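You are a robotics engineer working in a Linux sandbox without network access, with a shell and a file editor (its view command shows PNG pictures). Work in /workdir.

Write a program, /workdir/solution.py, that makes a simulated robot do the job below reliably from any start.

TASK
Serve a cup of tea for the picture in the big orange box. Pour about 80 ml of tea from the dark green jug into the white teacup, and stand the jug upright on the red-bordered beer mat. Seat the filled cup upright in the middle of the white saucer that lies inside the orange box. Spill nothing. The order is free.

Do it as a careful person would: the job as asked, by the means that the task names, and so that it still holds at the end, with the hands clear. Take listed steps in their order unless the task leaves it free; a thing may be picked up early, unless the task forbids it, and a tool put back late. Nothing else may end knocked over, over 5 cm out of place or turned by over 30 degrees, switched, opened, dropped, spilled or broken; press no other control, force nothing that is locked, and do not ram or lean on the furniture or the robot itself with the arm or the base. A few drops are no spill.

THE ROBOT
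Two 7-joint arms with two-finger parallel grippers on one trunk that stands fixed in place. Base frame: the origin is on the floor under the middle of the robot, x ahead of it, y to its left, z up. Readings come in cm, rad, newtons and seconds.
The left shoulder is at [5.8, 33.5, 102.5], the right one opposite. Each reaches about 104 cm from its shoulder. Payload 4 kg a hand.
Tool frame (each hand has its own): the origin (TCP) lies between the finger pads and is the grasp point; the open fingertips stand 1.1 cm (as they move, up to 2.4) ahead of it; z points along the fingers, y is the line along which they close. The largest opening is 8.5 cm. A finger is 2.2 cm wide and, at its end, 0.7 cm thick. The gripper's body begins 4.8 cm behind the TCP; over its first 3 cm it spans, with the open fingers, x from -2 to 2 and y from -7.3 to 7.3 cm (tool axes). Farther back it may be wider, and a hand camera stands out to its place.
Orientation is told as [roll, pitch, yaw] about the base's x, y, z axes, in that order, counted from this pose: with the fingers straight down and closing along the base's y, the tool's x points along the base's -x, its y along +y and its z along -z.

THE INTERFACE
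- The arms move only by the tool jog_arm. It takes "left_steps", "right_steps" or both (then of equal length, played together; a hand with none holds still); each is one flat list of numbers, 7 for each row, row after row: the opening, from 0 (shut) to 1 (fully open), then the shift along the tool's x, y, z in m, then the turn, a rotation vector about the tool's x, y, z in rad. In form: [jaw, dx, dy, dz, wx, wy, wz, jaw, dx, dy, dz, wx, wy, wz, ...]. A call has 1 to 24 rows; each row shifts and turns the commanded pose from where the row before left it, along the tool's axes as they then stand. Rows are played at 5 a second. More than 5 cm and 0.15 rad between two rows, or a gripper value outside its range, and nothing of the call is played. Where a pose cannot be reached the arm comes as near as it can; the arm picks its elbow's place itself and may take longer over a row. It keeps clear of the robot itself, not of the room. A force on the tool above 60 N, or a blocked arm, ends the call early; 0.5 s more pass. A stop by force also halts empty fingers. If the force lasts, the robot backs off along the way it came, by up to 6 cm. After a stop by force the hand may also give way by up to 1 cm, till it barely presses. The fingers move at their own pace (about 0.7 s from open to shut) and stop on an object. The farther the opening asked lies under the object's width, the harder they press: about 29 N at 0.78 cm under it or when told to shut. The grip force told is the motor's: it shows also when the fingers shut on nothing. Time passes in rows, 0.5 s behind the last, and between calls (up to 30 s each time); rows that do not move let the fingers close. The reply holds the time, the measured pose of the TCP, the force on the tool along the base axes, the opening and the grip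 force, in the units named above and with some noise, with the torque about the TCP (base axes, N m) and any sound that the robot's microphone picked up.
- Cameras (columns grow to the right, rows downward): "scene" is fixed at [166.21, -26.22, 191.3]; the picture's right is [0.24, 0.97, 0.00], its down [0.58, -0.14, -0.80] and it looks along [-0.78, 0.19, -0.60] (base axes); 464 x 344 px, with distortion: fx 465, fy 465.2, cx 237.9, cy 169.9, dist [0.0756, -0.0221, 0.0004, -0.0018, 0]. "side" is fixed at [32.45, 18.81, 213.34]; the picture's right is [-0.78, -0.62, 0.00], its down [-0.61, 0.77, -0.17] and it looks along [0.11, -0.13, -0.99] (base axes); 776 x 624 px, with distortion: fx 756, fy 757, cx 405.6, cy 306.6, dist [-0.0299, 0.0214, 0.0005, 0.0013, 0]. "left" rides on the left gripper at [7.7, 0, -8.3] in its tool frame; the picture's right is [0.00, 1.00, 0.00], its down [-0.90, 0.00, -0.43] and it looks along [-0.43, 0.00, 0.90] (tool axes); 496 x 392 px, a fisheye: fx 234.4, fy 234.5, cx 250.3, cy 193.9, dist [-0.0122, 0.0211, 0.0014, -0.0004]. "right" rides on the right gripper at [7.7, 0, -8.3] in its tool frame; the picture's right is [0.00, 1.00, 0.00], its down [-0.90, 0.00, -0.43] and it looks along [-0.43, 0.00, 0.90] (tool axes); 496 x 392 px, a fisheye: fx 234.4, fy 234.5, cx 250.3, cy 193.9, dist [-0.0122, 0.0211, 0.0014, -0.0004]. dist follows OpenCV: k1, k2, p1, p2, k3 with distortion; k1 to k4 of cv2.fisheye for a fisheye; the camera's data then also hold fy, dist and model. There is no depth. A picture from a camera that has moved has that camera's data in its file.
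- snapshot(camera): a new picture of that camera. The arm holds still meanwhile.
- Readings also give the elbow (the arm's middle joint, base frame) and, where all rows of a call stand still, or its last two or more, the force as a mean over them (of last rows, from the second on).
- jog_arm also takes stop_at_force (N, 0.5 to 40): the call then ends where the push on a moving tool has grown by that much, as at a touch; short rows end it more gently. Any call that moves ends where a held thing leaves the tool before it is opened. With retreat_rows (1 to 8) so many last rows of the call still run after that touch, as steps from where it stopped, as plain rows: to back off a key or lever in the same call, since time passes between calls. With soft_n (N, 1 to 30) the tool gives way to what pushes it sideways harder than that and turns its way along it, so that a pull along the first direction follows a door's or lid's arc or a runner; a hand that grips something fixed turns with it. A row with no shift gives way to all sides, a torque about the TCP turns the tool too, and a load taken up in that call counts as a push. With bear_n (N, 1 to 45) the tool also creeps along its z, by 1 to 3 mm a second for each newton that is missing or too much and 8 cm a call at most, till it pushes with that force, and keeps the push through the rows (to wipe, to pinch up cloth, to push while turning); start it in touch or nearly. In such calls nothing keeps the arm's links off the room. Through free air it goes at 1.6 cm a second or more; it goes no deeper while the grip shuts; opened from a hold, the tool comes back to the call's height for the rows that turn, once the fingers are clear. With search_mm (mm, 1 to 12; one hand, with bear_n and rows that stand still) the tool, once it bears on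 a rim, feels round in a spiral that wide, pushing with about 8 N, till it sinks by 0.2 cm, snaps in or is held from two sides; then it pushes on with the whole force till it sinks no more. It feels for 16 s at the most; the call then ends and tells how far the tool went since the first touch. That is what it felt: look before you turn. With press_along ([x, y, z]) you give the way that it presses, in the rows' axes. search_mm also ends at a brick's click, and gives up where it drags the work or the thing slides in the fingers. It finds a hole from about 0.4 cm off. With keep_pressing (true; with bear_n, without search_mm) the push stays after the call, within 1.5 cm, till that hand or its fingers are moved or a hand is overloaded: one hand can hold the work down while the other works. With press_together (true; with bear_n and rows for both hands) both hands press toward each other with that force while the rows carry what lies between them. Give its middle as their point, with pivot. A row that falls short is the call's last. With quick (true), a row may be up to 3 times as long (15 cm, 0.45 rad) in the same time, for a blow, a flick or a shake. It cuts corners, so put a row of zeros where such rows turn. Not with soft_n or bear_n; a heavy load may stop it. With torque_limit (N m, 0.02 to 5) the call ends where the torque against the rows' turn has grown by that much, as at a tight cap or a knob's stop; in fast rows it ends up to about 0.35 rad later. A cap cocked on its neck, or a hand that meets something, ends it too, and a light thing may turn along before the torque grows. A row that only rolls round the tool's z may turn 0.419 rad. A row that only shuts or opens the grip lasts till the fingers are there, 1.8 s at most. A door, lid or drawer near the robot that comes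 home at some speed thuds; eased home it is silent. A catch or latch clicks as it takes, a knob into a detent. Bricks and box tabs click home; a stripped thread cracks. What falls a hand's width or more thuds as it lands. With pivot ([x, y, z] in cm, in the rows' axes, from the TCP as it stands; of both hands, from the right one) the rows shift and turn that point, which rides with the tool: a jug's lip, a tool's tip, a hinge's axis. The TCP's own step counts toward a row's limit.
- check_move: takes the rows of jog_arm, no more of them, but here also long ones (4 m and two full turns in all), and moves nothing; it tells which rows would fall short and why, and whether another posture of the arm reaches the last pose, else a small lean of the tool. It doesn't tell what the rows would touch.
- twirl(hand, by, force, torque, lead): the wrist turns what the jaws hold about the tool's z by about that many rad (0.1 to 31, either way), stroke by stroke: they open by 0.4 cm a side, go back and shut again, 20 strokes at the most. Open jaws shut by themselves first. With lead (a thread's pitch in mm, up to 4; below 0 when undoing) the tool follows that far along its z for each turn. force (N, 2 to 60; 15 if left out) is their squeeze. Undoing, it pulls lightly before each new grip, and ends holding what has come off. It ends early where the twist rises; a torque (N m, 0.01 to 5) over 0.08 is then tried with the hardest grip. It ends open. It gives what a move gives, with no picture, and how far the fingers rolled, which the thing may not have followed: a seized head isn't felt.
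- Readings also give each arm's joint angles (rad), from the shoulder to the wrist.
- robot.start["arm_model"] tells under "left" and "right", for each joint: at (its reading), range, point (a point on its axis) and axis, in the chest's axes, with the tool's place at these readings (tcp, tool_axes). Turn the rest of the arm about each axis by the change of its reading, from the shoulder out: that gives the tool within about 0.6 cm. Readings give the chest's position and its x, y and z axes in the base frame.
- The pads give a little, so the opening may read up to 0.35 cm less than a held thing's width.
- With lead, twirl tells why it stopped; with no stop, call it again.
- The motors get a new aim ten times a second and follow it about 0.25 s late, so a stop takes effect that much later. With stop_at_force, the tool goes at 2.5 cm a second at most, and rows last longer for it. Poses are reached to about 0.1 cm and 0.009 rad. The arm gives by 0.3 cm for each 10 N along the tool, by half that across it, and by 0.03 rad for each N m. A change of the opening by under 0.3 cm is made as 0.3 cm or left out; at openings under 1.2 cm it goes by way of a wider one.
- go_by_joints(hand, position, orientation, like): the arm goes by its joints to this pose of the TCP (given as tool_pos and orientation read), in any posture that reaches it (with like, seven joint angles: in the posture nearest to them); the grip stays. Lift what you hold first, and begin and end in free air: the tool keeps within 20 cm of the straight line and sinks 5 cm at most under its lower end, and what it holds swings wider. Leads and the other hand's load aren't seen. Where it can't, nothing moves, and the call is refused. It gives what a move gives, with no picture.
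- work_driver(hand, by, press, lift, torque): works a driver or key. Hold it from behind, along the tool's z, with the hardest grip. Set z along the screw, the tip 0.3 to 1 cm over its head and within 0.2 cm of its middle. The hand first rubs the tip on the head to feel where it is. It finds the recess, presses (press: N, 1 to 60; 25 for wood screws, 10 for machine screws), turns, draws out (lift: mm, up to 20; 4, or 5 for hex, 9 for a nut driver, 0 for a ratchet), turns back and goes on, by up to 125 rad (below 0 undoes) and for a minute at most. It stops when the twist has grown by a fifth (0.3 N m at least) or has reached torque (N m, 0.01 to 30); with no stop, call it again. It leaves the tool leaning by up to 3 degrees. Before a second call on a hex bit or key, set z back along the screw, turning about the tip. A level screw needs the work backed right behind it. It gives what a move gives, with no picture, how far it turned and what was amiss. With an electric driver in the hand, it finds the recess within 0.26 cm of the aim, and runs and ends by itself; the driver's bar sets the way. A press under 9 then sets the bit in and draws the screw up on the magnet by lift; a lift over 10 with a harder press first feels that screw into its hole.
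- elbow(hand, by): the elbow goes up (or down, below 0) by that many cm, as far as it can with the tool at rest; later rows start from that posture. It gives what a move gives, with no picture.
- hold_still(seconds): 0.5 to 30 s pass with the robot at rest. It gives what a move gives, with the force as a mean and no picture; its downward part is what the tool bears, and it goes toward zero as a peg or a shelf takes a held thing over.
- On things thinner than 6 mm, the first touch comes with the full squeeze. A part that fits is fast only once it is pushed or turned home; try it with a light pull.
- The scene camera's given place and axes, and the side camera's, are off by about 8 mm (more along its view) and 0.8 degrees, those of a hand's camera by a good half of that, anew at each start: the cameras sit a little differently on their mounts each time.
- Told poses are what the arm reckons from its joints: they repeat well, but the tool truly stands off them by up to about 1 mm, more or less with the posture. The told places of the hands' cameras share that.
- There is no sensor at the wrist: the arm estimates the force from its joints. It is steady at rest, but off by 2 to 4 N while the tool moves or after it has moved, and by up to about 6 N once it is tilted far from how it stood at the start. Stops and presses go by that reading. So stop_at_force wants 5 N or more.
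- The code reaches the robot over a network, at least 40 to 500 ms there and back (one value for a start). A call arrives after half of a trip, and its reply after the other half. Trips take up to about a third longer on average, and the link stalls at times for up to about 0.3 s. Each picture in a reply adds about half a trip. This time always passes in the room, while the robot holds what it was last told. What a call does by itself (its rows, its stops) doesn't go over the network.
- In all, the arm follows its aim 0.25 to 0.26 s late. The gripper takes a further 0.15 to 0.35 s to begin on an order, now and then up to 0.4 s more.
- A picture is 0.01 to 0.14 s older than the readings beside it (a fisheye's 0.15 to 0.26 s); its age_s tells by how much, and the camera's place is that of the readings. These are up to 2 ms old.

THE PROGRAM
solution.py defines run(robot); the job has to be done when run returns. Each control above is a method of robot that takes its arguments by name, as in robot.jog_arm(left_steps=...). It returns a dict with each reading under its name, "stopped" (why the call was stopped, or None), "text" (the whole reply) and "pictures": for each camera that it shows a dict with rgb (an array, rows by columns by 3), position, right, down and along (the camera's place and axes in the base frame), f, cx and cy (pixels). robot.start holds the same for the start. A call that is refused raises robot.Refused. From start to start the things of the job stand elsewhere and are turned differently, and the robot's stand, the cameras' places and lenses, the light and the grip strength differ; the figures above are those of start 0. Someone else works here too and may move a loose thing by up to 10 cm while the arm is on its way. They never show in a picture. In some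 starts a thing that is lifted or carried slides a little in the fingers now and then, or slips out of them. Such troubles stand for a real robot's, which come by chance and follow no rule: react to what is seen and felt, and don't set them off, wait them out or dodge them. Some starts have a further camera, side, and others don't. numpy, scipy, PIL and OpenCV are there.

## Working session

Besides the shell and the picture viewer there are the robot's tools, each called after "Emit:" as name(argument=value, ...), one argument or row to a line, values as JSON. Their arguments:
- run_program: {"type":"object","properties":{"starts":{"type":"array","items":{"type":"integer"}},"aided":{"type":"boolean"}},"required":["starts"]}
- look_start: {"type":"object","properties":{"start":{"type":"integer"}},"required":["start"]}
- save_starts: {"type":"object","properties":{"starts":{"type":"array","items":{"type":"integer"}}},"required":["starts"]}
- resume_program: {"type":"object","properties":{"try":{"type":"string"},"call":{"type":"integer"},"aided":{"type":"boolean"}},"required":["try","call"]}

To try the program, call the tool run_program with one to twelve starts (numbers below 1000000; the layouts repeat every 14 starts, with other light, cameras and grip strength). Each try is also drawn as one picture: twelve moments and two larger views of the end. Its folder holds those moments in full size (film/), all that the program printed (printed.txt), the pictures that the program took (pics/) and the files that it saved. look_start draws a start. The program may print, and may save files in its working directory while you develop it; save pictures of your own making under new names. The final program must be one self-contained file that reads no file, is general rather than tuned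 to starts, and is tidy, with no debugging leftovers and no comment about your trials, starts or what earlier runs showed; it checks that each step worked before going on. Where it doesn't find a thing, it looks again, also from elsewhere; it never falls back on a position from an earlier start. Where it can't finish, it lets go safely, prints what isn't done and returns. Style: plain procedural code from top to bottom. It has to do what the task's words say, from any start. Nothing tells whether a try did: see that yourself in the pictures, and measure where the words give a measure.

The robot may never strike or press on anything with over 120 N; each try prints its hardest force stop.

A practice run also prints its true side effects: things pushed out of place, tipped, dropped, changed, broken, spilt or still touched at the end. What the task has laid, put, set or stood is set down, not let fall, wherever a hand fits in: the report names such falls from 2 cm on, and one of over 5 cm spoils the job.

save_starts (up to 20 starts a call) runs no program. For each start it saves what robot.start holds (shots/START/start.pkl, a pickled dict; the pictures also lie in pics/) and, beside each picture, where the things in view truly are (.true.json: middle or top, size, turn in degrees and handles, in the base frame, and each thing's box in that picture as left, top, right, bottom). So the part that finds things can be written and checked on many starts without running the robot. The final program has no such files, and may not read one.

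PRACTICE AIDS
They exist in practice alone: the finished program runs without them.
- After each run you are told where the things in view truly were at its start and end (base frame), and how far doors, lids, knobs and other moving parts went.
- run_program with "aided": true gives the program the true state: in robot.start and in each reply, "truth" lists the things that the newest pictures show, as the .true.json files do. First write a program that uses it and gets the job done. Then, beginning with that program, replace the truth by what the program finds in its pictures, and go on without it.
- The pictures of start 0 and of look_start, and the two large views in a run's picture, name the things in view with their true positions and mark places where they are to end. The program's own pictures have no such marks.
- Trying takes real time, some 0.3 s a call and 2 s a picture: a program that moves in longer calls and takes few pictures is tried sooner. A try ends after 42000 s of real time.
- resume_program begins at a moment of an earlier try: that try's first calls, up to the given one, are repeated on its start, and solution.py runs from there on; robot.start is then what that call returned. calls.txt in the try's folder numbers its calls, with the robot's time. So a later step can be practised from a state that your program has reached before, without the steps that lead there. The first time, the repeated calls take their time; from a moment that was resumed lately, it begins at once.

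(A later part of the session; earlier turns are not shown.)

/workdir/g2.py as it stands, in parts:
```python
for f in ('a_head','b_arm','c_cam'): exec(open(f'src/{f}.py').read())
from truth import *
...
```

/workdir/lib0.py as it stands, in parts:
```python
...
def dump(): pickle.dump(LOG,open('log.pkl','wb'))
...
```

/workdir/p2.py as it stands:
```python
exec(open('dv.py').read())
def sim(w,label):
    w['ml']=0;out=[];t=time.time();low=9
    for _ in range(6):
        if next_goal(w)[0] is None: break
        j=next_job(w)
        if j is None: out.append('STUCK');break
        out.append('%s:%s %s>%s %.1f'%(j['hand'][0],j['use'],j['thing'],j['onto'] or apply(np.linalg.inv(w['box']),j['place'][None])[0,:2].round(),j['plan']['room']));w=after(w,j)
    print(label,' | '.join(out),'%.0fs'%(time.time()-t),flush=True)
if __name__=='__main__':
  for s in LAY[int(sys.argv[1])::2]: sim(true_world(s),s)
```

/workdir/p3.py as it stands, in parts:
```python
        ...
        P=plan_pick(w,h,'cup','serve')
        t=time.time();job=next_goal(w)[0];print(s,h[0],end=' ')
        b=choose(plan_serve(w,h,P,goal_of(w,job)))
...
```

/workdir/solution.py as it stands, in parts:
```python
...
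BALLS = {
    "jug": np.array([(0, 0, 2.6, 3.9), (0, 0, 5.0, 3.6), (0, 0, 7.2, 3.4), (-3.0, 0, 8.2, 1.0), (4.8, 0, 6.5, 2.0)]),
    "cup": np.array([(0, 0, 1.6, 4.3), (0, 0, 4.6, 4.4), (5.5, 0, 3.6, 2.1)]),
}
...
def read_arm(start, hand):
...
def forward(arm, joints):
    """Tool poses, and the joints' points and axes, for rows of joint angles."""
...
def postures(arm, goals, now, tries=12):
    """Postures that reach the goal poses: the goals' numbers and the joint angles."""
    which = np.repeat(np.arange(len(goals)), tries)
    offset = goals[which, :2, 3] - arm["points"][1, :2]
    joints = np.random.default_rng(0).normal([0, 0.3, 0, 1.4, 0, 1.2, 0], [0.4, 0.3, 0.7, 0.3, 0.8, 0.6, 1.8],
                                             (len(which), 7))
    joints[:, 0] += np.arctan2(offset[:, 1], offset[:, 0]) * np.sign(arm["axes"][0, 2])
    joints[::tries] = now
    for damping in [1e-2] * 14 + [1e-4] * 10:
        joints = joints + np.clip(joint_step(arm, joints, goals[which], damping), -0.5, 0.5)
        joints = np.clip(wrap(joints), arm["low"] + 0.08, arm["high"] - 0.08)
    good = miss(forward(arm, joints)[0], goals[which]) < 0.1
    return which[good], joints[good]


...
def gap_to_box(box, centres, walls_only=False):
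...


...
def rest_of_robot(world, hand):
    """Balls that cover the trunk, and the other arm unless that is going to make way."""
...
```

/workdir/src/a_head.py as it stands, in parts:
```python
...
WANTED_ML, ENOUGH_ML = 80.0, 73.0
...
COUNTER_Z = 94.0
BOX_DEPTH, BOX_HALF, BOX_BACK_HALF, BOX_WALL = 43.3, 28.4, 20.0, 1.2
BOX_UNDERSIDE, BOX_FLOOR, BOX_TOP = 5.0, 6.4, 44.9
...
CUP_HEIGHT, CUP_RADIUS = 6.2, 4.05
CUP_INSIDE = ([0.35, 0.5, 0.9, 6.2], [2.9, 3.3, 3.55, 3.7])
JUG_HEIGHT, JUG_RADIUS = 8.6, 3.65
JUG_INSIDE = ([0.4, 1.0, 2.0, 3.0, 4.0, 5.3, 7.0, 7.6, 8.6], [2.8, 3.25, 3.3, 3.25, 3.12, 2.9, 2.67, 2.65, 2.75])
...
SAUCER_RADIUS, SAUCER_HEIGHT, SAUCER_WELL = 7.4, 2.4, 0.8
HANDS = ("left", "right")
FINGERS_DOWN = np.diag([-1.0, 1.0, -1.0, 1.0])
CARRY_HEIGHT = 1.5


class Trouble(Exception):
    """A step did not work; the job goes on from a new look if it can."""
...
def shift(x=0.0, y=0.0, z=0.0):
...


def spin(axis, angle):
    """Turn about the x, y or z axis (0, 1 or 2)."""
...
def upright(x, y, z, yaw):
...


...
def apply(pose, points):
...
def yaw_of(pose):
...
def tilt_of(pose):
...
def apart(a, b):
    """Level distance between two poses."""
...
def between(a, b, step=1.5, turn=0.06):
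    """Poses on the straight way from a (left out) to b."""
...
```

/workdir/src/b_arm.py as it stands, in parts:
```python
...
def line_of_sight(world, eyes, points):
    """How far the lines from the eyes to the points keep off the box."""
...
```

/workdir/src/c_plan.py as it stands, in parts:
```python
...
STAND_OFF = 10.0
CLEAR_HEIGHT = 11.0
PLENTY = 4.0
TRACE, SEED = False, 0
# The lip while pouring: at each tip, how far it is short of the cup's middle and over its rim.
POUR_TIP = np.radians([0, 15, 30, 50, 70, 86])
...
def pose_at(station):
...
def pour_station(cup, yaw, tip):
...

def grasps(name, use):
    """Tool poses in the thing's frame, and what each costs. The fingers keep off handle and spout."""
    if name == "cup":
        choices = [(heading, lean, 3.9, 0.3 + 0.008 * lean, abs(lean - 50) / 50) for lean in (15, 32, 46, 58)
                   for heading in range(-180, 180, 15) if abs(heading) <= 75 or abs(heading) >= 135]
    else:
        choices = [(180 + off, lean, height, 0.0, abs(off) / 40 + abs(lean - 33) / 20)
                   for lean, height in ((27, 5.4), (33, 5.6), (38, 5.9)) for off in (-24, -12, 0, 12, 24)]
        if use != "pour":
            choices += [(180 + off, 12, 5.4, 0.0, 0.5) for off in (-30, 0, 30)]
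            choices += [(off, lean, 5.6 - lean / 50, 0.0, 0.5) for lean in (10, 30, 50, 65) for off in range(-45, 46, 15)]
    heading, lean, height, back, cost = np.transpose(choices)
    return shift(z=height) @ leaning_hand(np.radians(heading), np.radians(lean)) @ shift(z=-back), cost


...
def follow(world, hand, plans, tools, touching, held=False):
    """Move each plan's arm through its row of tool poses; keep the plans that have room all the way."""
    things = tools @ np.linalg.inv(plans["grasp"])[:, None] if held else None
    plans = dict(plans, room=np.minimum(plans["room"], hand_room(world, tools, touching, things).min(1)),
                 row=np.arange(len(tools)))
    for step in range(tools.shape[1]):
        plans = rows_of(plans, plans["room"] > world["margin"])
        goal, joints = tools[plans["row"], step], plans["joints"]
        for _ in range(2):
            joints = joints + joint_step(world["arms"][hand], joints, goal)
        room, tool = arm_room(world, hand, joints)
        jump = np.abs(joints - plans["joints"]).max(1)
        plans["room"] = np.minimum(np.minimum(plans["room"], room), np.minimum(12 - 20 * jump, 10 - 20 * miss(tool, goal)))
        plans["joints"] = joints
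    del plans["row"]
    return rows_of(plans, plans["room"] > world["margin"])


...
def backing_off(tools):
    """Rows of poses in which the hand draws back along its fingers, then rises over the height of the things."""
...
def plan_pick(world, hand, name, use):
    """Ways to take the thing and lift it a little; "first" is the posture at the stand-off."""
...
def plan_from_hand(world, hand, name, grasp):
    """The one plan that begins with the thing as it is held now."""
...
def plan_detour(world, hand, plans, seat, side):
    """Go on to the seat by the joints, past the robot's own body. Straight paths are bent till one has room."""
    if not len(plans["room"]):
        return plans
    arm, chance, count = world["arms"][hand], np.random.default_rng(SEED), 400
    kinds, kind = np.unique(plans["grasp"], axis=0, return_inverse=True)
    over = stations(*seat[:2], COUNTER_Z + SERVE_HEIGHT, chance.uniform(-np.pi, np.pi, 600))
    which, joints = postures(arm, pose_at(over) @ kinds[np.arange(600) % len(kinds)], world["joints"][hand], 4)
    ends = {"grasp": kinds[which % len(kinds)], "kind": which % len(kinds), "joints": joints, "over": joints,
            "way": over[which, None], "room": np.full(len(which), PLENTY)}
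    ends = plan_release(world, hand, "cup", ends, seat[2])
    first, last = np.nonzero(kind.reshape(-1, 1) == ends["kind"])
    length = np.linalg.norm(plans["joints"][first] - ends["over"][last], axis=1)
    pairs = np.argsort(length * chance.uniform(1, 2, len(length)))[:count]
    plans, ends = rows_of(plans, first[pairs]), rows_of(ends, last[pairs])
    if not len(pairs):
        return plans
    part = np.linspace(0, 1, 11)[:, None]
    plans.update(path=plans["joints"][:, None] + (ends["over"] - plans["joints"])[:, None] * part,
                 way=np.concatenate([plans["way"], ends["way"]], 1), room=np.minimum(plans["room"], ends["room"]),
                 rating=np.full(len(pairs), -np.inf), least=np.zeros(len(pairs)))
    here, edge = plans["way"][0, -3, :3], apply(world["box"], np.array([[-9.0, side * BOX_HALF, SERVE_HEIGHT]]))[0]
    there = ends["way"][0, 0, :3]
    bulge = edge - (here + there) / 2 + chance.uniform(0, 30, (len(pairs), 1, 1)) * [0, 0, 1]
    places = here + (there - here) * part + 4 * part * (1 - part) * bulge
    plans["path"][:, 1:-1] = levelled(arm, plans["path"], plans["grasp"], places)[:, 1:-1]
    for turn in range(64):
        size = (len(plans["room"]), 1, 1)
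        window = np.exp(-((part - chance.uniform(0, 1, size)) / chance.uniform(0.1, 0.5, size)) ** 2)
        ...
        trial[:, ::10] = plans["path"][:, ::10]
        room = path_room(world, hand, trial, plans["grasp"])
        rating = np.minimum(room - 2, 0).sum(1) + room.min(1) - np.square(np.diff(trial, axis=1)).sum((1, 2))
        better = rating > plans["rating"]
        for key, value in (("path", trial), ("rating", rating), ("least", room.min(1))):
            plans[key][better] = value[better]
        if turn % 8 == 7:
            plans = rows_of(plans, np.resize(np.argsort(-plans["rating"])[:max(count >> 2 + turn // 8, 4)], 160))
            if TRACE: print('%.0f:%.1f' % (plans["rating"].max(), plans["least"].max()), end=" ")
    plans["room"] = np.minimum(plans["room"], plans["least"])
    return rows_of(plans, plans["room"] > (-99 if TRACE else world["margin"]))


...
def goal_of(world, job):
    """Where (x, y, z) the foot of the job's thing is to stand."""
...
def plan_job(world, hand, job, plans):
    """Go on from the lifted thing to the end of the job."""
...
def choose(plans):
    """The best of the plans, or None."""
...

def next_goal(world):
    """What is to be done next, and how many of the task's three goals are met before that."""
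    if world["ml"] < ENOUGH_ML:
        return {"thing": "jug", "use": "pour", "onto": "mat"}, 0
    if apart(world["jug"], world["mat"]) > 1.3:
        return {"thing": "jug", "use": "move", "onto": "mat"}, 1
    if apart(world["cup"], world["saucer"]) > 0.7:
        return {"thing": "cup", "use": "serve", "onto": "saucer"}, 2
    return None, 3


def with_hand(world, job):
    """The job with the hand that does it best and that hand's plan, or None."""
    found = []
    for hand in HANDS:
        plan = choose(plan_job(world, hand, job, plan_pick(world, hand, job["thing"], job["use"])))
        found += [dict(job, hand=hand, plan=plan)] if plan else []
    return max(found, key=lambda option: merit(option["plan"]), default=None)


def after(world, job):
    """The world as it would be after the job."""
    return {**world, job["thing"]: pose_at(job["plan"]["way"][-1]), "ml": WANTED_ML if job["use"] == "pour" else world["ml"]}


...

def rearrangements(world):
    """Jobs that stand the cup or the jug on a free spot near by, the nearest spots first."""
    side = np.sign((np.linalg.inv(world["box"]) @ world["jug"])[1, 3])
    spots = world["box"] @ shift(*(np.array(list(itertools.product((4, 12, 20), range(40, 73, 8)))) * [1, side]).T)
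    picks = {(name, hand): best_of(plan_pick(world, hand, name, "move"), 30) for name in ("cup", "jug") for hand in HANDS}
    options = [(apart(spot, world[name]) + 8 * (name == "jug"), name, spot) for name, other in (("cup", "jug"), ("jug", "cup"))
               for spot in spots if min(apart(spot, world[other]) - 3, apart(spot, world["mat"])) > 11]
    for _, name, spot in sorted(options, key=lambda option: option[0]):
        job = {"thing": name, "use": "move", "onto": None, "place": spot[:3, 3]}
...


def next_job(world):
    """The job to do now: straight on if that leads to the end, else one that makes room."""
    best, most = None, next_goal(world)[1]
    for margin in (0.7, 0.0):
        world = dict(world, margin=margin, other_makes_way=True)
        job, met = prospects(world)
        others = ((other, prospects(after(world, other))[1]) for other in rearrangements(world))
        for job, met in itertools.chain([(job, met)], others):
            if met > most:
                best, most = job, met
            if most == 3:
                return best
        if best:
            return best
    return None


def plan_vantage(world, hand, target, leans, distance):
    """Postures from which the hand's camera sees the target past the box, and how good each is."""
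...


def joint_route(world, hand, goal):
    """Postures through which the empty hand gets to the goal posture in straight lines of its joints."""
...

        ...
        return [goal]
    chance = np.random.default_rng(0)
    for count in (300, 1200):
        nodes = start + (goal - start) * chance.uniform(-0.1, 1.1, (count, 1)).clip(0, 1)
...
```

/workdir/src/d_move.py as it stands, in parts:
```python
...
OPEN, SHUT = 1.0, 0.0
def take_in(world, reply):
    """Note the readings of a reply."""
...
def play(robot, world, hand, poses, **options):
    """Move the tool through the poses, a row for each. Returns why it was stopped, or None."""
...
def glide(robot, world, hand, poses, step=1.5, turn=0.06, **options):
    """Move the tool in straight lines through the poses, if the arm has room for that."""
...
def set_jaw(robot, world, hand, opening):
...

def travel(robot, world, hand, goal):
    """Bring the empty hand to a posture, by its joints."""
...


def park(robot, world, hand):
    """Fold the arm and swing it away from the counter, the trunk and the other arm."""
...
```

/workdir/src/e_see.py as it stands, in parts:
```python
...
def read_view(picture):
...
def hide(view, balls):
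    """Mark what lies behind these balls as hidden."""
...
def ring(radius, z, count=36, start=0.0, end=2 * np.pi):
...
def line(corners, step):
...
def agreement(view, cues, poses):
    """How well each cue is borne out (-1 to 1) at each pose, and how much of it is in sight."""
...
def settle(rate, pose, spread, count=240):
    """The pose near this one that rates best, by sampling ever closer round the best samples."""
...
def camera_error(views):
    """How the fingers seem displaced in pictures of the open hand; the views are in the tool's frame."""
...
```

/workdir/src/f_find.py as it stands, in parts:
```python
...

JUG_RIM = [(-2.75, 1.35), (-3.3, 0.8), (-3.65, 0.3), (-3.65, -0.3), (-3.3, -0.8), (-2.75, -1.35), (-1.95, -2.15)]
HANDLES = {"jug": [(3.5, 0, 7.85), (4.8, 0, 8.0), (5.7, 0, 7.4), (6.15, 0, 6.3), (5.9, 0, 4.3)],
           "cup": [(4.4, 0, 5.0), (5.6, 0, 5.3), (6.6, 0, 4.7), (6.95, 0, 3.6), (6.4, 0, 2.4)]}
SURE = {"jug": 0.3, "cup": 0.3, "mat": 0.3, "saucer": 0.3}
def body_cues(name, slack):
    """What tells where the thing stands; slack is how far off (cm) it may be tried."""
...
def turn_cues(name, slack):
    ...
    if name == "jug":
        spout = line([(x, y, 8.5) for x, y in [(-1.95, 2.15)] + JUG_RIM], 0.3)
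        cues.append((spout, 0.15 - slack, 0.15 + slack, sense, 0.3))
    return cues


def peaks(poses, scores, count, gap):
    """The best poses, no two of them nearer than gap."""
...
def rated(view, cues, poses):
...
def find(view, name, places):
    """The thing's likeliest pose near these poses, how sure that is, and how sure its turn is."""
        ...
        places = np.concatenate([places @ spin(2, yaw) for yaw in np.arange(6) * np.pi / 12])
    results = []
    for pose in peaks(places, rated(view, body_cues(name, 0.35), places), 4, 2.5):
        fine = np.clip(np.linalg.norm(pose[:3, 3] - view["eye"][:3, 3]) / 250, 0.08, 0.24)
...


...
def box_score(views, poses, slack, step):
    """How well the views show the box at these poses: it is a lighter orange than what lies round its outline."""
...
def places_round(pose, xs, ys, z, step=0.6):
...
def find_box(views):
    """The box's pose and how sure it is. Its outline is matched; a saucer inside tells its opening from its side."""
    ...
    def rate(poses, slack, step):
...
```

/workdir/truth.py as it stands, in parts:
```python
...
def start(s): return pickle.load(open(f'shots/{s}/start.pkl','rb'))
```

```bash
cd /workdir && python - <<'E'
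import re
s=open('src/c_plan.py').read()
s=s.replace('TRACE, SEED = False, 0\n','').replace('''            if TRACE: print('%.0f:%.1f' % (plans["rating"].max(), plans["least"].max()), end=" ")\n''','').replace('(-99 if TRACE else world["margin"])','world["margin"]')
s=s.replace('arm, chance, count = world["arms"][hand], np.random.default_rng(SEED), 400','arm, count = world["arms"][hand], 400').replace('    chance = np.random.default_rng(0)\n','').replace('chance.','CHANCE.')
s=s.replace('''rating=np.full(len(pairs), -np.inf), least=np.zeros(len(pairs)))''','''cost=plans["cost"] + 3, rating=np.full(len(pairs), -np.inf), least=np.zeros(len(pairs)))''')
s=s.replace('def grasps(name, use):','def grasps(name, use):')
i=s.index('def next_goal');j=s.index('def with_hand')
s=s[:i]+'''def next_goal(world):
    """What is to be done next, or None."""
    if world["ml"] < ENOUGH_ML:
        return {"thing": "jug", "use": "pour", "onto": "mat"}
    if apart(world["jug"], world["mat"]) > 1.3:
        return {"thing": "jug", "use": "move", "onto": "mat"}
    if apart(world["cup"], world["saucer"]) > 0.7:
        return {"thing": "cup", "use": "serve", "onto": "saucer"}
    return None


'''+s[j:]
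i=s.index('def after');j=s.index('def rearrangements')
s=s[:i]+'''def direct_job(world):
    """A job that meets the next goal. If the hand that pours cannot reach the mat, it puts the jug back."""
    goal = next_goal(world)
    job = with_hand(world, goal)
    if job is None and goal["use"] == "pour":
        return with_hand(world, dict(goal, onto=None, place=world["jug"][:3, 3]))
    return job


'''+s[j:]
i=s.index('def next_job');j=s.index('def plan_vantage')
s=s[:i]+'''def next_job(world):
    """The job to do now: straight for the next goal, else one that makes that possible, else None."""
    for margin in (0.7, 0.0):
        world = dict(world, margin=margin, other_makes_way=True)
        job = direct_job(world)
        if job:
            return job
        for job in rearrangements(world):
            if direct_job({**world, job["thing"]: pose_at(job["plan"]["way"][-1])}):
                return job
    return None


'''+s[j:]
open('src/c_plan.py','w').write(s)
for f in ('b_arm','e_see'):
    s=open(f'src/{f}.py').read()
    s=s.replace('np.random.default_rng(0).normal','CHANCE.normal').replace('    chance = np.random.default_rng(0)\n','').replace('chance.','CHANCE.')
    open(f'src/{f}.py','w').write(s)
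s=open('src/a_head.py').read()
s=s.replace('CARRY_HEIGHT = 1.5\n','CARRY_HEIGHT = 1.5\nCHANCE = np.random.default_rng(0)\n')
open('src/a_head.py','w').write(s)

s=open('src/d_move.py').read()
i=s.index('def travel');j=s.index('def park')
s=s[:i]+'''def swing(robot, world, hand, end):
    """Bring the arm to a posture in a straight line of its joints."""
    begin = world["joints"][hand]
    count = int(np.ceil(np.abs(end - begin).max() / 0.7))
    for k in range(1, count + 1):
        joints = begin + (end - begin) * k / count
        (tool,), (points,), _ = forward(world["arms"][hand], joints[None])
        angles = Rotation.from_matrix((tool @ FINGERS_DOWN)[:3, :3]).as_euler("xyz")
        reply = take_in(world, robot.go_by_joints(hand=hand, position=tool[:3, 3].tolist(),
                                                  orientation=angles.tolist(), like=joints.tolist()))
        if reply["stopped"] or np.linalg.norm(reply[hand + "_elbow"] - points[3]) > 3.5:
            raise Trouble(f"the {hand} arm did not reach its posture: {reply['stopped']}")


def travel(robot, world, hand, goal):
    """Bring the empty hand to a posture, round whatever is in the way."""
    route = joint_route(world, hand, goal)
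    if route is None:
        raise Trouble(f"no clear way for the {hand} arm")
    for end in route:
        swing(robot, world, hand, end)


'''+s[j:]
open('src/d_move.py','w').write(s)

s=open('src/f_find.py').read()
i=s.index('JUG_RIM =');j=s.index('HANDLES =')
s=s[:i]+'''# Half of the jug's rim, from the handle to the lip.
JUG_RIM = np.array([(3.0, 0), (2.77, 1.15), (2.1, 2.1), (1.15, 2.77), (0, 3.0), (-1.0, 2.82), (-2.0, 2.25), (-3.0, 1.35),
                    (-3.55, 0.65), (-3.8, 0.15)])
JUG_OUTLINE = np.r_[JUG_RIM, JUG_RIM[::-1] * [1, -1]] @ [[1, 0, -0.065], [0, 1, 0]] + [0, 0, 8.35]
'''+s[j:]
s=s.replace('line([(x, y, 8.5) for x, y in [(-1.95, 2.15)] + JUG_RIM], 0.3)','line(JUG_OUTLINE[6:-6], 0.3)').replace('cues.append((spout, 0.15 - slack, 0.15 + slack, sense, 0.3))','cues.append((spout, -slack, slack, sense, 0.3))')
i=s.index('    results = []\n    for pose in peaks(poses, rate(poses')
s=s[:i]+'''    found = [settle(lambda trials: rate(trials, 2.0, 5.0), pose, [2, 2, 0, 0, 0, 0.05], 80)
             for pose in peaks(poses, rate(poses, 3.0, 7.0), 12, 4.0)]
    found = np.array([fit_box(views, pose, 1.2) for pose in found])
    scores = rate(found, 1.2, 3.0)
    return found[scores.argmax()], scores.max()


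def fit_box(views, pose, slack):
    return settle(lambda trials: box_score(views, trials, slack, 4.0), pose, [1, 1, 0, 0, 0, 0.02], 80)


def fit_rim(view, name, pose):
    """The pose near this one, at any height, that best fits the rim of a jug or cup close by; and how well."""
    for slack, spread, count in ((0.3, 0.6, 400), (0.07, 0.15, 200)):
        outline = line(JUG_OUTLINE[1:-1], 0.25)
        cues = body_cues(name, slack) if name == "cup" else [
            (outline, -slack, slack, GREENER - 0.5 * LIGHTER, 0.25), (outline, -slack, slack, None, 0.25)]
        pose = settle(lambda poses: rated(view, cues, poses), pose, [spread, spread, spread, 0, 0, 0], count)
    return pose, rated(view, cues, pose[None])[0]


def tea_in_cup(view, cup):
    """The tea (ml) by where it darkens the cup's far wall, and how plain that is."""
    cup, _ = fit_rim(view, "cup", cup)
    x, y = (np.linalg.inv(cup) @ view["eye"])[:2, 3]
    wall = ring(3.6, 0.0, 40, np.arctan2(-y, -x) - 1.1, np.arctan2(-y, -x) + 1.1)
    levels = np.arange(0.8, 5.0, 0.03)
    scores = rated(view, [(wall, 0.1, -0.1, LIGHTER, 0.3)], cup @ shift(z=levels))
    return ML_PER_CM * (levels[scores.argmax()] - EMPTY_LEVEL), scores.max()
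'''
open('src/f_find.py','w').write(s)
s=open('src/a_head.py').read()
s=s.replace('CUP_INSIDE = ([0.35, 0.5, 0.9, 6.2], [2.9, 3.3, 3.55, 3.7])\n','ML_PER_CM, EMPTY_LEVEL = 40.0, 0.5\n')
s=re.sub(r'JUG_INSIDE = .*\n','',s)
open('src/a_head.py','w').write(s)
E
cat > src/g_look.py <<'E'
# ---------------------------------------------------------------- looking

THINGS = ("jug", "cup", "mat", "saucer")
# Where to look, in the box's frame: beside the box, and inside it.
COUNTER_SPOTS = np.array([(18, 56, 0), (30, 48, 0), (10, 70, 0), (32, 70, 0), (6, 44, 0), (18, -56, 0), (18, 56, 0)])
BOX_SPOTS = np.array([(11, 0, 0), (14, 6, 0), (14, -6, 0), (22, 0, 0)]) + [0, 0, BOX_FLOOR]


def body_balls(world):
    """Balls that cover the whole robot."""
    return np.concatenate([rest_of_robot(world, hand) for hand in HANDS])


def balls_of(name, pose):
    return np.c_[apply(pose, BALLS[name][:, :3]), BALLS[name][:, 3]]


def locate_box(robot, world):
    """Find the box in all cameras' pictures; if it isn't plain, draw the hands back and look again."""
    pictures = robot.start["pictures"]
    for _ in range(4):
        for picture in pictures.values():
            world["box_views"].append(read_view(picture))
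            hide(world["box_views"][-1], body_balls(world))
        world["box"], score = find_box(world["box_views"])
        if score > 2.5 * len(world["box_views"]) / len(pictures):
            return
        for hand in HANDS:
            glide(robot, world, hand, [shift(-4, 0, 5) @ world["tool"][hand] @ spin(1, 0.2)])
        pictures = {camera: robot.snapshot(camera=camera)["pictures"][camera] for camera in pictures}
    raise Trouble("the orange box is not to be found")


def hand_view(robot, world, hand, fingers_free):
    """A new view from the hand's camera. Its true seat is measured on the open fingers whenever they are free."""
    view, seat = read_view(robot.snapshot(camera=hand)["pictures"][hand]), world["seat"][hand]
    if fingers_free:
        world["finger_views"][hand] = world["finger_views"][hand][-4:] + [dict(view, eye=seat)]
        world["true_seat"][hand] = np.linalg.inv(camera_error(world["finger_views"][hand])) @ seat
    view["eye"] = view["eye"] @ np.linalg.inv(seat) @ world["true_seat"][hand]
    return view


def in_sight(world, view, places, reach):
    """Which of these places the view shows from above, within reach and not behind the box."""
    eye, points = view["eye"][:3, 3], places[:, :3, 3] + [0, 0, 2]
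    distance = np.linalg.norm(eye - points, axis=1)
    return (distance < reach) & (eye[2] - points[:, 2] > 0.42 * distance) & (line_of_sight(world, eye, points) > 0.8)


def search_areas(world, name):
    """Where the thing may stand: first where it stood, then round there, and if it is lost, anywhere."""
    inside = COUNTER_Z + BOX_FLOOR
    if name in world:
        for half in (1.3, 13):
            yield places_round(shift(*world[name][:3, 3]), (-half, half), (-half, half), world[name][2, 3])
    if name in world["lost"] and name != "saucer":
        yield places_round(world["box"], (-4, 52), (-96, 96), COUNTER_Z)
    if name in world["lost"] and name in ("cup", "saucer"):
        yield places_round(world["box"], (3, 36), (-20, 20), inside + SAUCER_WELL * (name == "cup"))


def note_things(world, view):
    """Bring the things' poses up to date from a view; one that should be plain to see and isn't counts as lost."""
    held = world["held"] and world["held"]["thing"]
    balls = np.r_[body_balls(world), balls_of(held, held_pose(world))] if held else body_balls(world)
    for name in THINGS:
        if name == "mat":
            balls = np.concatenate([balls] + [balls_of(other, world[other]) for other in BALLS
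                                              if other in world and other != held and other not in world["lost"]])
        if name in ("jug", "mat"):
            hide(view, balls)
        if name == held:
            continue
        for places in search_areas(world, name):
            places = places[in_sight(world, view, places, 62)]
            pose, score, turn_score = find(view, name, places) if len(places) else (None, 0, 0)
            if score > SURE[name]:
                note_pose(world, name, pose, turn_score, np.linalg.norm(pose[:3, 3] - view["eye"][:3, 3]))
                break
        else:
            if name in world and in_sight(world, view, world[name][None], 42)[0]:
                if agreement(view, body_cues(name, 0.35), world[name][None])[1].min() > 0.9:
                    world["lost"].add(name)


def note_pose(world, name, pose, turn_score, distance):
    """Take a sighting over, unless an earlier one from nearer by tells the same better."""
    if name not in world["lost"] and apart(pose, world[name]) < 0.6 + distance / 25:
        if distance > world["seen_from"][name] + 8:
            return
        if turn_score < 0.2:
            pose = upright(*pose[:3, 3], yaw_of(world[name]))
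    world[name], world["seen_from"][name] = pose, distance
    world["lost"].discard(name)


def look(robot, world, hand, fingers_free=False):
    view = hand_view(robot, world, hand, fingers_free)
    if world["held"]:
        check_grip(world, view)
    note_things(world, view)
    return view


def held_pose(world):
    return world["tool"][world["held"]["hand"]] @ np.linalg.inv(world["held"]["grasp"])


def check_grip(world, view):
    """Note how far the held thing has slid in the fingers since it was taken."""
    held = world["held"]
    pose, score = fit_rim(view, held["thing"], held_pose(world))
    offset = (np.linalg.inv(held_pose(world)) @ pose)[:3, 3]
    if score < 0.25 or abs(world["width"][held["hand"]] - held["width"]) > 0.5:
        raise Trouble(f"the {held['thing']} is not where it was in the fingers")
    moved = offset - held.setdefault("offset", offset)
    if np.linalg.norm(moved) > (0.35 if held["thing"] == "cup" else 0.9):
        held["grasp"] = shift(*-moved) @ held["grasp"]
        held["slid"] += np.linalg.norm(moved)


def look_at(robot, world, target):
    """Bring a hand's camera to where it sees the target well, each time from another side, and look."""
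    inside = target[2] > COUNTER_Z + 3
    leans, distance = ((52, 40, 64), 22) if inside else ((12, 27, 42), 32)
    options = []
    for hand in HANDS:
        joints, scores = plan_vantage(dict(world, other_makes_way=True), hand, target, leans, distance)
        options += [(score + CHANCE.uniform(0, 1) + (hand == world["hand"]), hand, posture)
                    for posture, score in zip(joints, scores)]
    if options:
        _, hand, posture = max(options, key=lambda option: option[0])
        take_turn(robot, world, hand)
        travel(robot, world, hand, posture)
        world["box_views"] = world["box_views"][-7:] + [look(robot, world, hand, True)]
        world["box"] = fit_box(world["box_views"], world["box"], 0.8)


def take_turn(robot, world, hand):
    """Get the other arm out of this one's way."""
    world["hand"] = hand
    park(robot, world, HANDS[1 - HANDS.index(hand)])


def survey(robot, world):
    """Look for whatever is lost: where it was last seen, then from place to place."""
    for name in THINGS:
        targets = list(apply(world["box"], BOX_SPOTS if name == "saucer" else COUNTER_SPOTS))
        for target in [world[name][:3, 3]] + targets if name in world else targets:
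            if name in world["lost"]:
                look_at(robot, world, target)
    if world["lost"]:
        raise Trouble("not to be found: " + ", ".join(sorted(world["lost"])))
E
cat > src/h_job.py <<'E'
# ---------------------------------------------------------------- handling

GRIP_WIDTHS = {"jug": (6.25, 7.0), "cup": (7.5, 8.35)}


def pick(robot, world, job):
    """Take the job's thing, with a look at it on the way in, and lift it a little."""
    hand, name, grasp = job["hand"], job["thing"], job["plan"]["grasp"]
    planned = world[name]
    travel(robot, world, hand, job["plan"]["first"])
    for short in (4.5, 0.0):
        look(robot, world, hand, short > 0)
        if name in world["lost"] or apart(world[name], planned) > 1.5 or abs(yaw_of(np.linalg.inv(planned) @ world[name])) > 0.25:
            raise Trouble(f"the {name} does not stand as it did")
        tool = world[name] @ grasp
        if short:
            glide(robot, world, hand, [tool @ shift(z=-STAND_OFF)])
        glide(robot, world, hand, [tool @ shift(z=-short)], step=0.5, stop_at_force=9)
    set_jaw(robot, world, hand, SHUT)
    world["held"] = {"hand": hand, "thing": name, "grasp": grasp, "width": world["width"][hand], "slid": 0.0,
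                     "trail": [world["joints"][hand]]}
    if not GRIP_WIDTHS[name][0] < world["width"][hand] < GRIP_WIDTHS[name][1]:
        raise Trouble(f"the fingers did not shut on the {name}'s body")
    look(robot, world, hand)
    glide(robot, world, hand, [shift(z=CARRY_HEIGHT) @ world["tool"][hand]], step=0.5)
    world["held"]["trail"] = [world["joints"][hand]]


def can_stand(world, pose):
    """Whether a thing that is held at this pose can be set straight down on the bare counter."""
    x, y, z = (np.linalg.inv(world["box"]) @ pose)[:3, 3]
    return x > 0 and BOX_HALF + 4 < abs(y) < 76 and z < 6 and apart(pose, world["mat"]) > 9.5


def legs_of(plan, job):
    """A plan's way up to the pour or the setting down, cut in short legs: rows of tool poses, then any postures."""
    way = plan["way"][:-3 if job["use"] == "pour" else -2 if "path" in plan else -1]
    tools = pose_at(spread(way[None], 1.2, 0.05)[0]) @ plan["grasp"]
    return np.array_split(tools, np.ceil(len(tools) / 8)) + list(plan.get("path", [])[1:])


def carry(robot, world, job):
    """Carry the held thing on, with a look after each leg; plan anew when something has moved."""
    hand, held = job["hand"], world["held"]
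    needed = [name for name in (job["onto"], "cup" if job["use"] == "pour" else None) if name]
    planned, legs = None, None
    for _ in range(80):
        look(robot, world, hand)
        if held["slid"] > 0.8 and (job["thing"] == "jug" or can_stand(world, held_pose(world))):
            raise Trouble(f"the {job['thing']} has slid in the fingers")
        if world["lost"] & set(needed):
            raise Trouble("no longer in sight: " + ", ".join(sorted(world["lost"])))
        now = [world[name] for name in THINGS if name != job["thing"]] + [shift(held["slid"])]
        if planned is None or apart(np.array(now), np.array(planned)).max() > 0.8:
            loose = dict(world, margin=-0.7)
            plan = choose(plan_job(loose, hand, job, plan_from_hand(world, hand, job["thing"], held["grasp"])))
            if plan is None:
                raise Trouble(f"no way on with the {job['thing']}")
            planned, legs = now, legs_of(plan, job)
        if not legs:
            return
        leg = legs.pop(0)
        if leg.ndim == 1:
            swing(robot, world, hand, leg)
        else:
            glide(robot, world, hand, leg, step=2.0, turn=0.1)
        held["trail"].append(world["joints"][hand])
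    raise Trouble(f"the way with the {job['thing']} does not end")


def tip_jug(robot, world, yaw, tip, pace):
    """Tip the held jug about its lip over the cup, at that pace (rad a row)."""
    tips = np.linspace(tilt_of(held_pose(world)), tip, int(abs(tip - tilt_of(held_pose(world))) / pace) + 2)[1:]
    tools = pose_at(pour_station(world["pour_cup"], yaw, tips)) @ world["held"]["grasp"]
    glide(robot, world, world["held"]["hand"], tools, step=2.0, turn=0.1)


def pour(robot, world, hand):
    """Tip the jug in small steps, watching the tea rise in the cup, then right it and measure."""
    held, yaw = world["held"], yaw_of(held_pose(world))
    world["pour_cup"], tip = world["cup"], max(world["tipped"] - 0.1, np.radians(25))
    try:
        tip_jug(robot, world, yaw, tip, 0.035)
        while True:
            view = look(robot, world, hand)
            if held["slid"] > 0.8 or "cup" in world["lost"] or apart(world["cup"], world["pour_cup"]) > 1.0:
                raise Trouble("the jug or the cup has shifted during the pour")
            note_tea(world, view)
            if world["ml"] > WANTED_ML - 3 or tip >= POUR_TIP[-1]:
                break
            step = np.clip(0.8 * (WANTED_ML - world["ml"]) / ML_PER_RAD, 0.02, 0.085)
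            world["tipped"] = tip = min(max(tip, world["tipped"]) + step, POUR_TIP[-1])
            tip_jug(robot, world, yaw, tip, 0.014)
            robot.hold_still(seconds=2.0)
    finally:
        tip_jug(robot, world, yaw, 0.0, 0.04)
    robot.hold_still(seconds=1.0)
    note_tea(world, look(robot, world, hand))


def note_tea(world, view):
    ml, plain = tea_in_cup(view, world["cup"])
    if plain > 0.25:
        world["ml"] = ml


def set_down(robot, world, z):
    """Lower the held thing till it stands on something at about that height, and open the fingers."""
    hand, held = world["held"]["hand"], world["held"]
    if world["width"][hand] > 4:
        lowest = shift(z=z - 0.8 - held_pose(world)[2, 3]) @ world["tool"][hand]
        for _ in range(2):
            play(robot, world, hand, between(world["tool"][hand], lowest, 0.12), stop_at_force=6)
            if held_pose(world)[2, 3] < z + 0.3:
                break
    world[held["thing"]] = upright(*held_pose(world)[:2, 3], z, yaw_of(held_pose(world)))
    world["seen_from"][held["thing"]], world["held"] = np.inf, None
    set_jaw(robot, world, hand, OPEN)


def put(robot, world, job):
    """Stand the held thing on its goal, draw the hand back and see how it stands."""
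    hand, goal = job["hand"], goal_of(world, job)
    over = upright(*goal[:2], held_pose(world)[2, 3], yaw_of(held_pose(world)))
    glide(robot, world, hand, [over @ world["held"]["grasp"], upright(*goal + [0, 0, 1.2], yaw_of(over)) @ world["held"]["grasp"]],
          step=0.5)
    set_down(robot, world, goal[2])
    glide(robot, world, hand, backing_off(world["tool"][hand][None])[0, [3, -1]], step=1.0)
    world["lost"].add(job["thing"])
    look(robot, world, hand, True)


def do_job(robot, world, job):
    take_turn(robot, world, job["hand"])
    plan = choose(plan_job(world, job["hand"], job, plan_pick(world, job["hand"], job["thing"], job["use"])))
    if plan is None:
        raise Trouble("the other arm is in the way")
    pick(robot, world, dict(job, plan=plan))
    carry(robot, world, job)
    if job["use"] == "pour":
        while world["ml"] < ENOUGH_ML and world["tipped"] < POUR_TIP[-1]:
            pour(robot, world, job["hand"])
        job = dict(job, use="move")
        carry(robot, world, job)
    put(robot, world, job)


def let_go(robot, world):
    """After trouble: stand what is still held where it is safe, and lift the open hand clear."""
    hand, held = world["hand"], world["held"]
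    if held:
        while world["width"][hand] > 4 and held["trail"] and not can_stand(world, held_pose(world)):
            swing(robot, world, hand, held["trail"].pop())
        in_box = gap_to_box(world["box"], held_pose(world)[None, :3, 3])[0] < 6 and apart(held_pose(world), world["saucer"]) < 20
        set_down(robot, world, COUNTER_Z + (BOX_FLOOR + SAUCER_WELL) * in_box)
        world["lost"].add(held["thing"])
    rise = COUNTER_Z + CLEAR_HEIGHT + 3 - world["tool"][hand][2, 3]
    if held or rise > 1:
        glide(robot, world, hand, [shift(z=max(rise, 7.0 * bool(held))) @ world["tool"][hand]], step=0.8)


# ---------------------------------------------------------------- the whole job

def begin(robot):
    """All that is known about the robot and the room, as it is at the start."""
    world = {"arms": {hand: read_arm(robot.start, hand) for hand in HANDS}, "joints": {}, "tool": {}, "width": {},
             "jaw": dict.fromkeys(HANDS, OPEN), "hand": HANDS[0], "held": None, "margin": 0.2, "ml": 0.0, "tipped": 0.0,
             "lost": set(THINGS), "seen_from": {}, "box_views": [], "seat": {}, "true_seat": {}, "finger_views": {}}
    take_in(world, robot.start)
    for hand in HANDS:
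        view = read_view(robot.start["pictures"][hand])
        world["seat"][hand] = np.linalg.inv(world["tool"][hand]) @ view["eye"]
        world["finger_views"][hand] = [dict(view, eye=world["seat"][hand])]
    return world


def run(robot):
    world = begin(robot)
    locate_box(robot, world)
    for _ in range(10):
        try:
            survey(robot, world)
            if next_goal(world) is None:
                break
            job = next_job(world)
            if job is None:
                break
            print(job["hand"], job["use"], job["thing"], job["onto"])
            do_job(robot, world, job)
        except (Trouble, robot.Refused) as trouble:
            print(trouble)
            let_go(robot, world)
    park(robot, world, world["hand"])
    print("end", world["ml"], next_goal(world))
E
sed -i 's/^POUR_OVER = \(.*\)$/POUR_OVER = \1\nML_PER_RAD = 230.0/' src/c_plan.py
cat > devrun.py <<'E'


import pickle,sys,time,traceback,builtins
np.set_printoptions(precision=2,suppress=True,linewidth=200)
LOG=[];TRUE={};WORLD=[None];T0=time.time()
def true_things(T):
    w={}
    for n,k,o in (('water jug','jug',1.65),('teacup','cup',1.7),('beer mat','mat',0),('saucer','saucer',0)):
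        if n not in T: continue
        t=T[n];a=np.radians(t['yaw']);w[k]=upright(t['centre'][0]-o*np.cos(a),t['centre'][1]-o*np.sin(a),t['foot_top_z'][0],a)
    return w
def state(w):
    if w is None: return {}
    return {k:(dict(v) if isinstance(v,dict) else set(v) if isinstance(v,set) else v) for k,v in w.items() if k not in ('arms','box_views','finger_views')}
class Spy:
    def __init__(s,robot): s.r=robot;s.start=robot.start;s.Refused=robot.Refused;s.note('start','',{},robot.start,{})
    def note(s,n,tag,k,r,w):
        LOG.append((n,tag,k,r,w))
        for t in r.get('truth') or []: TRUE[t['name']]=t
        extra=[l for l in r['text'].split('\n') if not l.startswith(('left_','right_','chest','time','left joints allow','right joints allow'))]
        if n in('jog_arm','go_by_joints') and (extra or r['stopped']) and not (r['stopped'] and 'set_down' in tag and 'force' in r['stopped']): print('   [%d %s %s %s]'%(len(LOG)-1,n,tag,r.get('time_s')),r['stopped'],extra)
    def __getattr__(s,n):
        def f(**k):
            fr=sys._getframe(1);tags=[]
            while fr and fr.f_code.co_name!='run': tags.append(fr.f_code.co_name);fr=fr.f_back
            tag='/'.join(t for t in tags[::-1] if t not in ('hand_view','look','play','glide','do_job','main_run'));w=state(WORLD[0])
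            r=getattr(s.r,n)(**k);s.note(n,tag,k,r,w);return r
        return f
main_run=run;_begin=begin
def begin(robot): WORLD[0]=_begin(robot);return WORLD[0]
def run(robot):
    try: main_run(Spy(robot))
    except Exception: traceback.print_exc(file=sys.stdout)
    finally:
        LOG.append(('end','',{},{},state(WORLD[0])));pickle.dump(LOG,open('log.pkl','wb'))
        print('calls',len(LOG),'pics',sum(l[0]=='snapshot' for l in LOG),'real %.0f'%(time.time()-T0))
E
cat > build.sh <<'E'
#!/bin/sh
cd /workdir
python - "$@" <<'P'
import glob,sys
s='\n\n\n'.join(open(f).read().strip('\n') for f in sorted(glob.glob('src/[a-y]_*.py')))+'\n'
if 'final' not in sys.argv: s+=open('devrun.py').read()
open('solution.py','w').write(s);compile(s,'solution.py','exec');print(s.count('\n'),'lines')
P
E
chmod +x build.sh; ./build.sh
sed -i 's/next_goal(w)\[0\]/next_goal(w)/; s/w=after(w,j)/w={**w,j["thing"]:pose_at(j["plan"]["way"][-1]),"ml":80 if j["use"]=="pour" else w["ml"]}/; s/j\[.plan.\]\[.room.\]))/j["plan"]["room"])+"D"*("path" in j["plan"]))/' p2.py
export OMP_NUM_THREADS=1; timeout 400 python p2.py 0 > my/o0.txt 2>&1 & timeout 400 python p2.py 1 > my/o1.txt 2>&1; wait; cat my/o0.txt my/o1.txt
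```

```text
1431 lines
0 l:move jug>[ 4. 72.] 4.0 | l:pour jug>mat 1.9 | l:serve cup>saucer 2.2 18s
3 l:pour jug>mat 1.8 | r:serve cup>saucer 2.2 7s
5 l:pour jug>mat 3.1 | r:serve cup>saucer 2.2 2s
7 l:pour jug>mat 3.2 | r:serve cup>saucer 1.9 7s
9 l:move cup>[20. 40.] 4.0 | l:pour jug>[14. 57.] 1.6 | l:move jug>mat 4.0 | l:serve cup>saucer 1.9D 12s
11 l:pour jug>mat 3.2 | r:serve cup>saucer 1.3 7s
13 l:move cup>[12. 56.] 4.0 | r:pour jug>mat 1.2 | r:serve cup>saucer 1.6D 23s
1 l:pour jug>mat 2.5 | l:serve cup>saucer 1.9D 11s
4 l:move cup>[ 4. 56.] 4.0 | l:pour jug>[10. 69.] 2.5 | r:move jug>mat 3.9 | r:serve cup>saucer 1.0D 16s
6 l:pour jug>mat 3.2 | r:serve cup>saucer 2.1 7s
8 l:pour jug>mat 1.2 | r:serve cup>saucer 1.9 6s
10 l:move cup>[ 4. 48.] 4.0 | l:pour jug>mat 3.2 | r:serve cup>saucer 2.2 8s
12 l:pour jug>mat 3.2 | r:serve cup>saucer 1.7 7s
```

Emit:
run_program(
  starts=[7,5,4],
  aided=true,
)

```text
start 7: the program ran to its end; ended at 560 s after 281 calls; force stops 0; side effects: none; picture: runs/016_start7/film.png
truly, at the start (base frame, cm): water jug middle [64.5, 39.2, 98.3], turned -154.0 degrees; teacup middle [45.8, 7.9, 97.1], turned -56.0 degrees; beer mat middle [61.2, 7.9, 94.1], turned -138.0 degrees; saucer middle [52.0, -32.1, 101.6], turned -90.0 degrees; viewing box middle [63.0, -32.1, 116.4], turned -90.0 degrees
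truly, at the end (base frame, cm): water jug middle [61.9, 9.1, 98.5], turned 75.0 degrees; teacup middle [45.8, 7.9, 97.1], turned -56.0 degrees; beer mat middle [61.2, 7.9, 94.1], turned -138.0 degrees; saucer middle [52.0, -32.1, 101.6], turned -90.0 degrees
left pour jug mat
the jug does not stand as it did
left pour jug mat
the jug has slid in the fingers
left pour jug mat
left pour jug mat
left pour jug mat
no way on with the jug
left pour jug None
the jug does not stand as it did
left pour jug None
left pour jug mat
left pour jug mat
left pour jug mat
end 0.0 {'thing': 'jug', 'use': 'pour', 'onto': 'mat'}
calls 283 pics 104 real 1843

start 5: the program ran to its end; ended at 665 s after 365 calls; force stops 0; side effects: none; picture: runs/016_start5/film.png
truly, at the start (base frame, cm): water jug middle [62.0, 28.9, 98.3], turned 136.0 degrees; teacup middle [52.3, 4.9, 97.1], turned -157.0 degrees; beer mat middle [83.2, 0.1, 94.1], turned -85.0 degrees; saucer middle [57.0, -45.8, 101.6], turned -90.0 degrees
truly, at the end (base frame, cm): water jug middle [70.9, 7.6, 98.3], turned 88.0 degrees; teacup middle [52.3, 4.9, 97.1], turned -157.0 degrees; beer mat middle [83.2, 0.1, 94.1], turned -85.0 degrees; saucer middle [57.0, -45.8, 101.6], turned -90.0 degrees
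truly, parts that move: left pump handle turns from 0 (shut) to 48 (open) degrees: -0 at the start, -0 to -0 on the way, -0 at the end
left pour jug mat
left pour jug mat
left pour jug mat
no longer in sight: cup
left pour jug mat
left pour jug mat
left pour jug mat
left pour jug mat
left pour jug mat
left pour jug mat
left pour jug mat
no longer in sight: mat
end 0.0 {'thing': 'jug', 'use': 'pour', 'onto': 'mat'}
calls 367 pics 142 real 3484

start 4: the program ran to its end; ended at 631 s after 302 calls; force stops 0; side effects: none; picture: runs/016_start4/film.png
truly, at the start (base frame, cm): water jug middle [55.4, -15.2, 98.3], turned 64.0 degrees; teacup middle [35.3, -24.8, 97.1], turned -27.0 degrees; beer mat middle [48.2, -46.5, 94.1], turned -20.0 degrees; saucer middle [7.2, -66.4, 101.6], turned -135.0 degrees; viewing box middle [14.9, -74.2, 116.4], turned -135.0 degrees
truly, at the end (base frame, cm): water jug middle [46.9, -45.6, 98.5], turned 150.0 degrees; teacup middle [43.1, -22.5, 97.1], turned -29.0 degrees; beer mat middle [48.2, -46.5, 94.1], turned -20.0 degrees; saucer middle [7.2, -66.4, 101.6], turned -135.0 degrees; viewing box middle [14.9, -74.2, 116.4], turned -135.0 degrees
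truly, parts that move: left pump handle turns from 0 (shut) to 48 (open) degrees: -0 at the start, -0 to -0 on the way, -0 at the end
left move jug None
left move cup None
right pour jug mat
the jug does not stand as it did
left pour jug None
the other arm is in the way
right pour jug None
right pour jug mat
no way on with the jug
right pour jug mat
right pour jug mat
it found no way there; nothing moved
left move cup None
right pour jug mat
end 0.0 {'thing': 'jug', 'use': 'pour', 'onto': 'mat'}
calls 303 pics 87 real 2399
```

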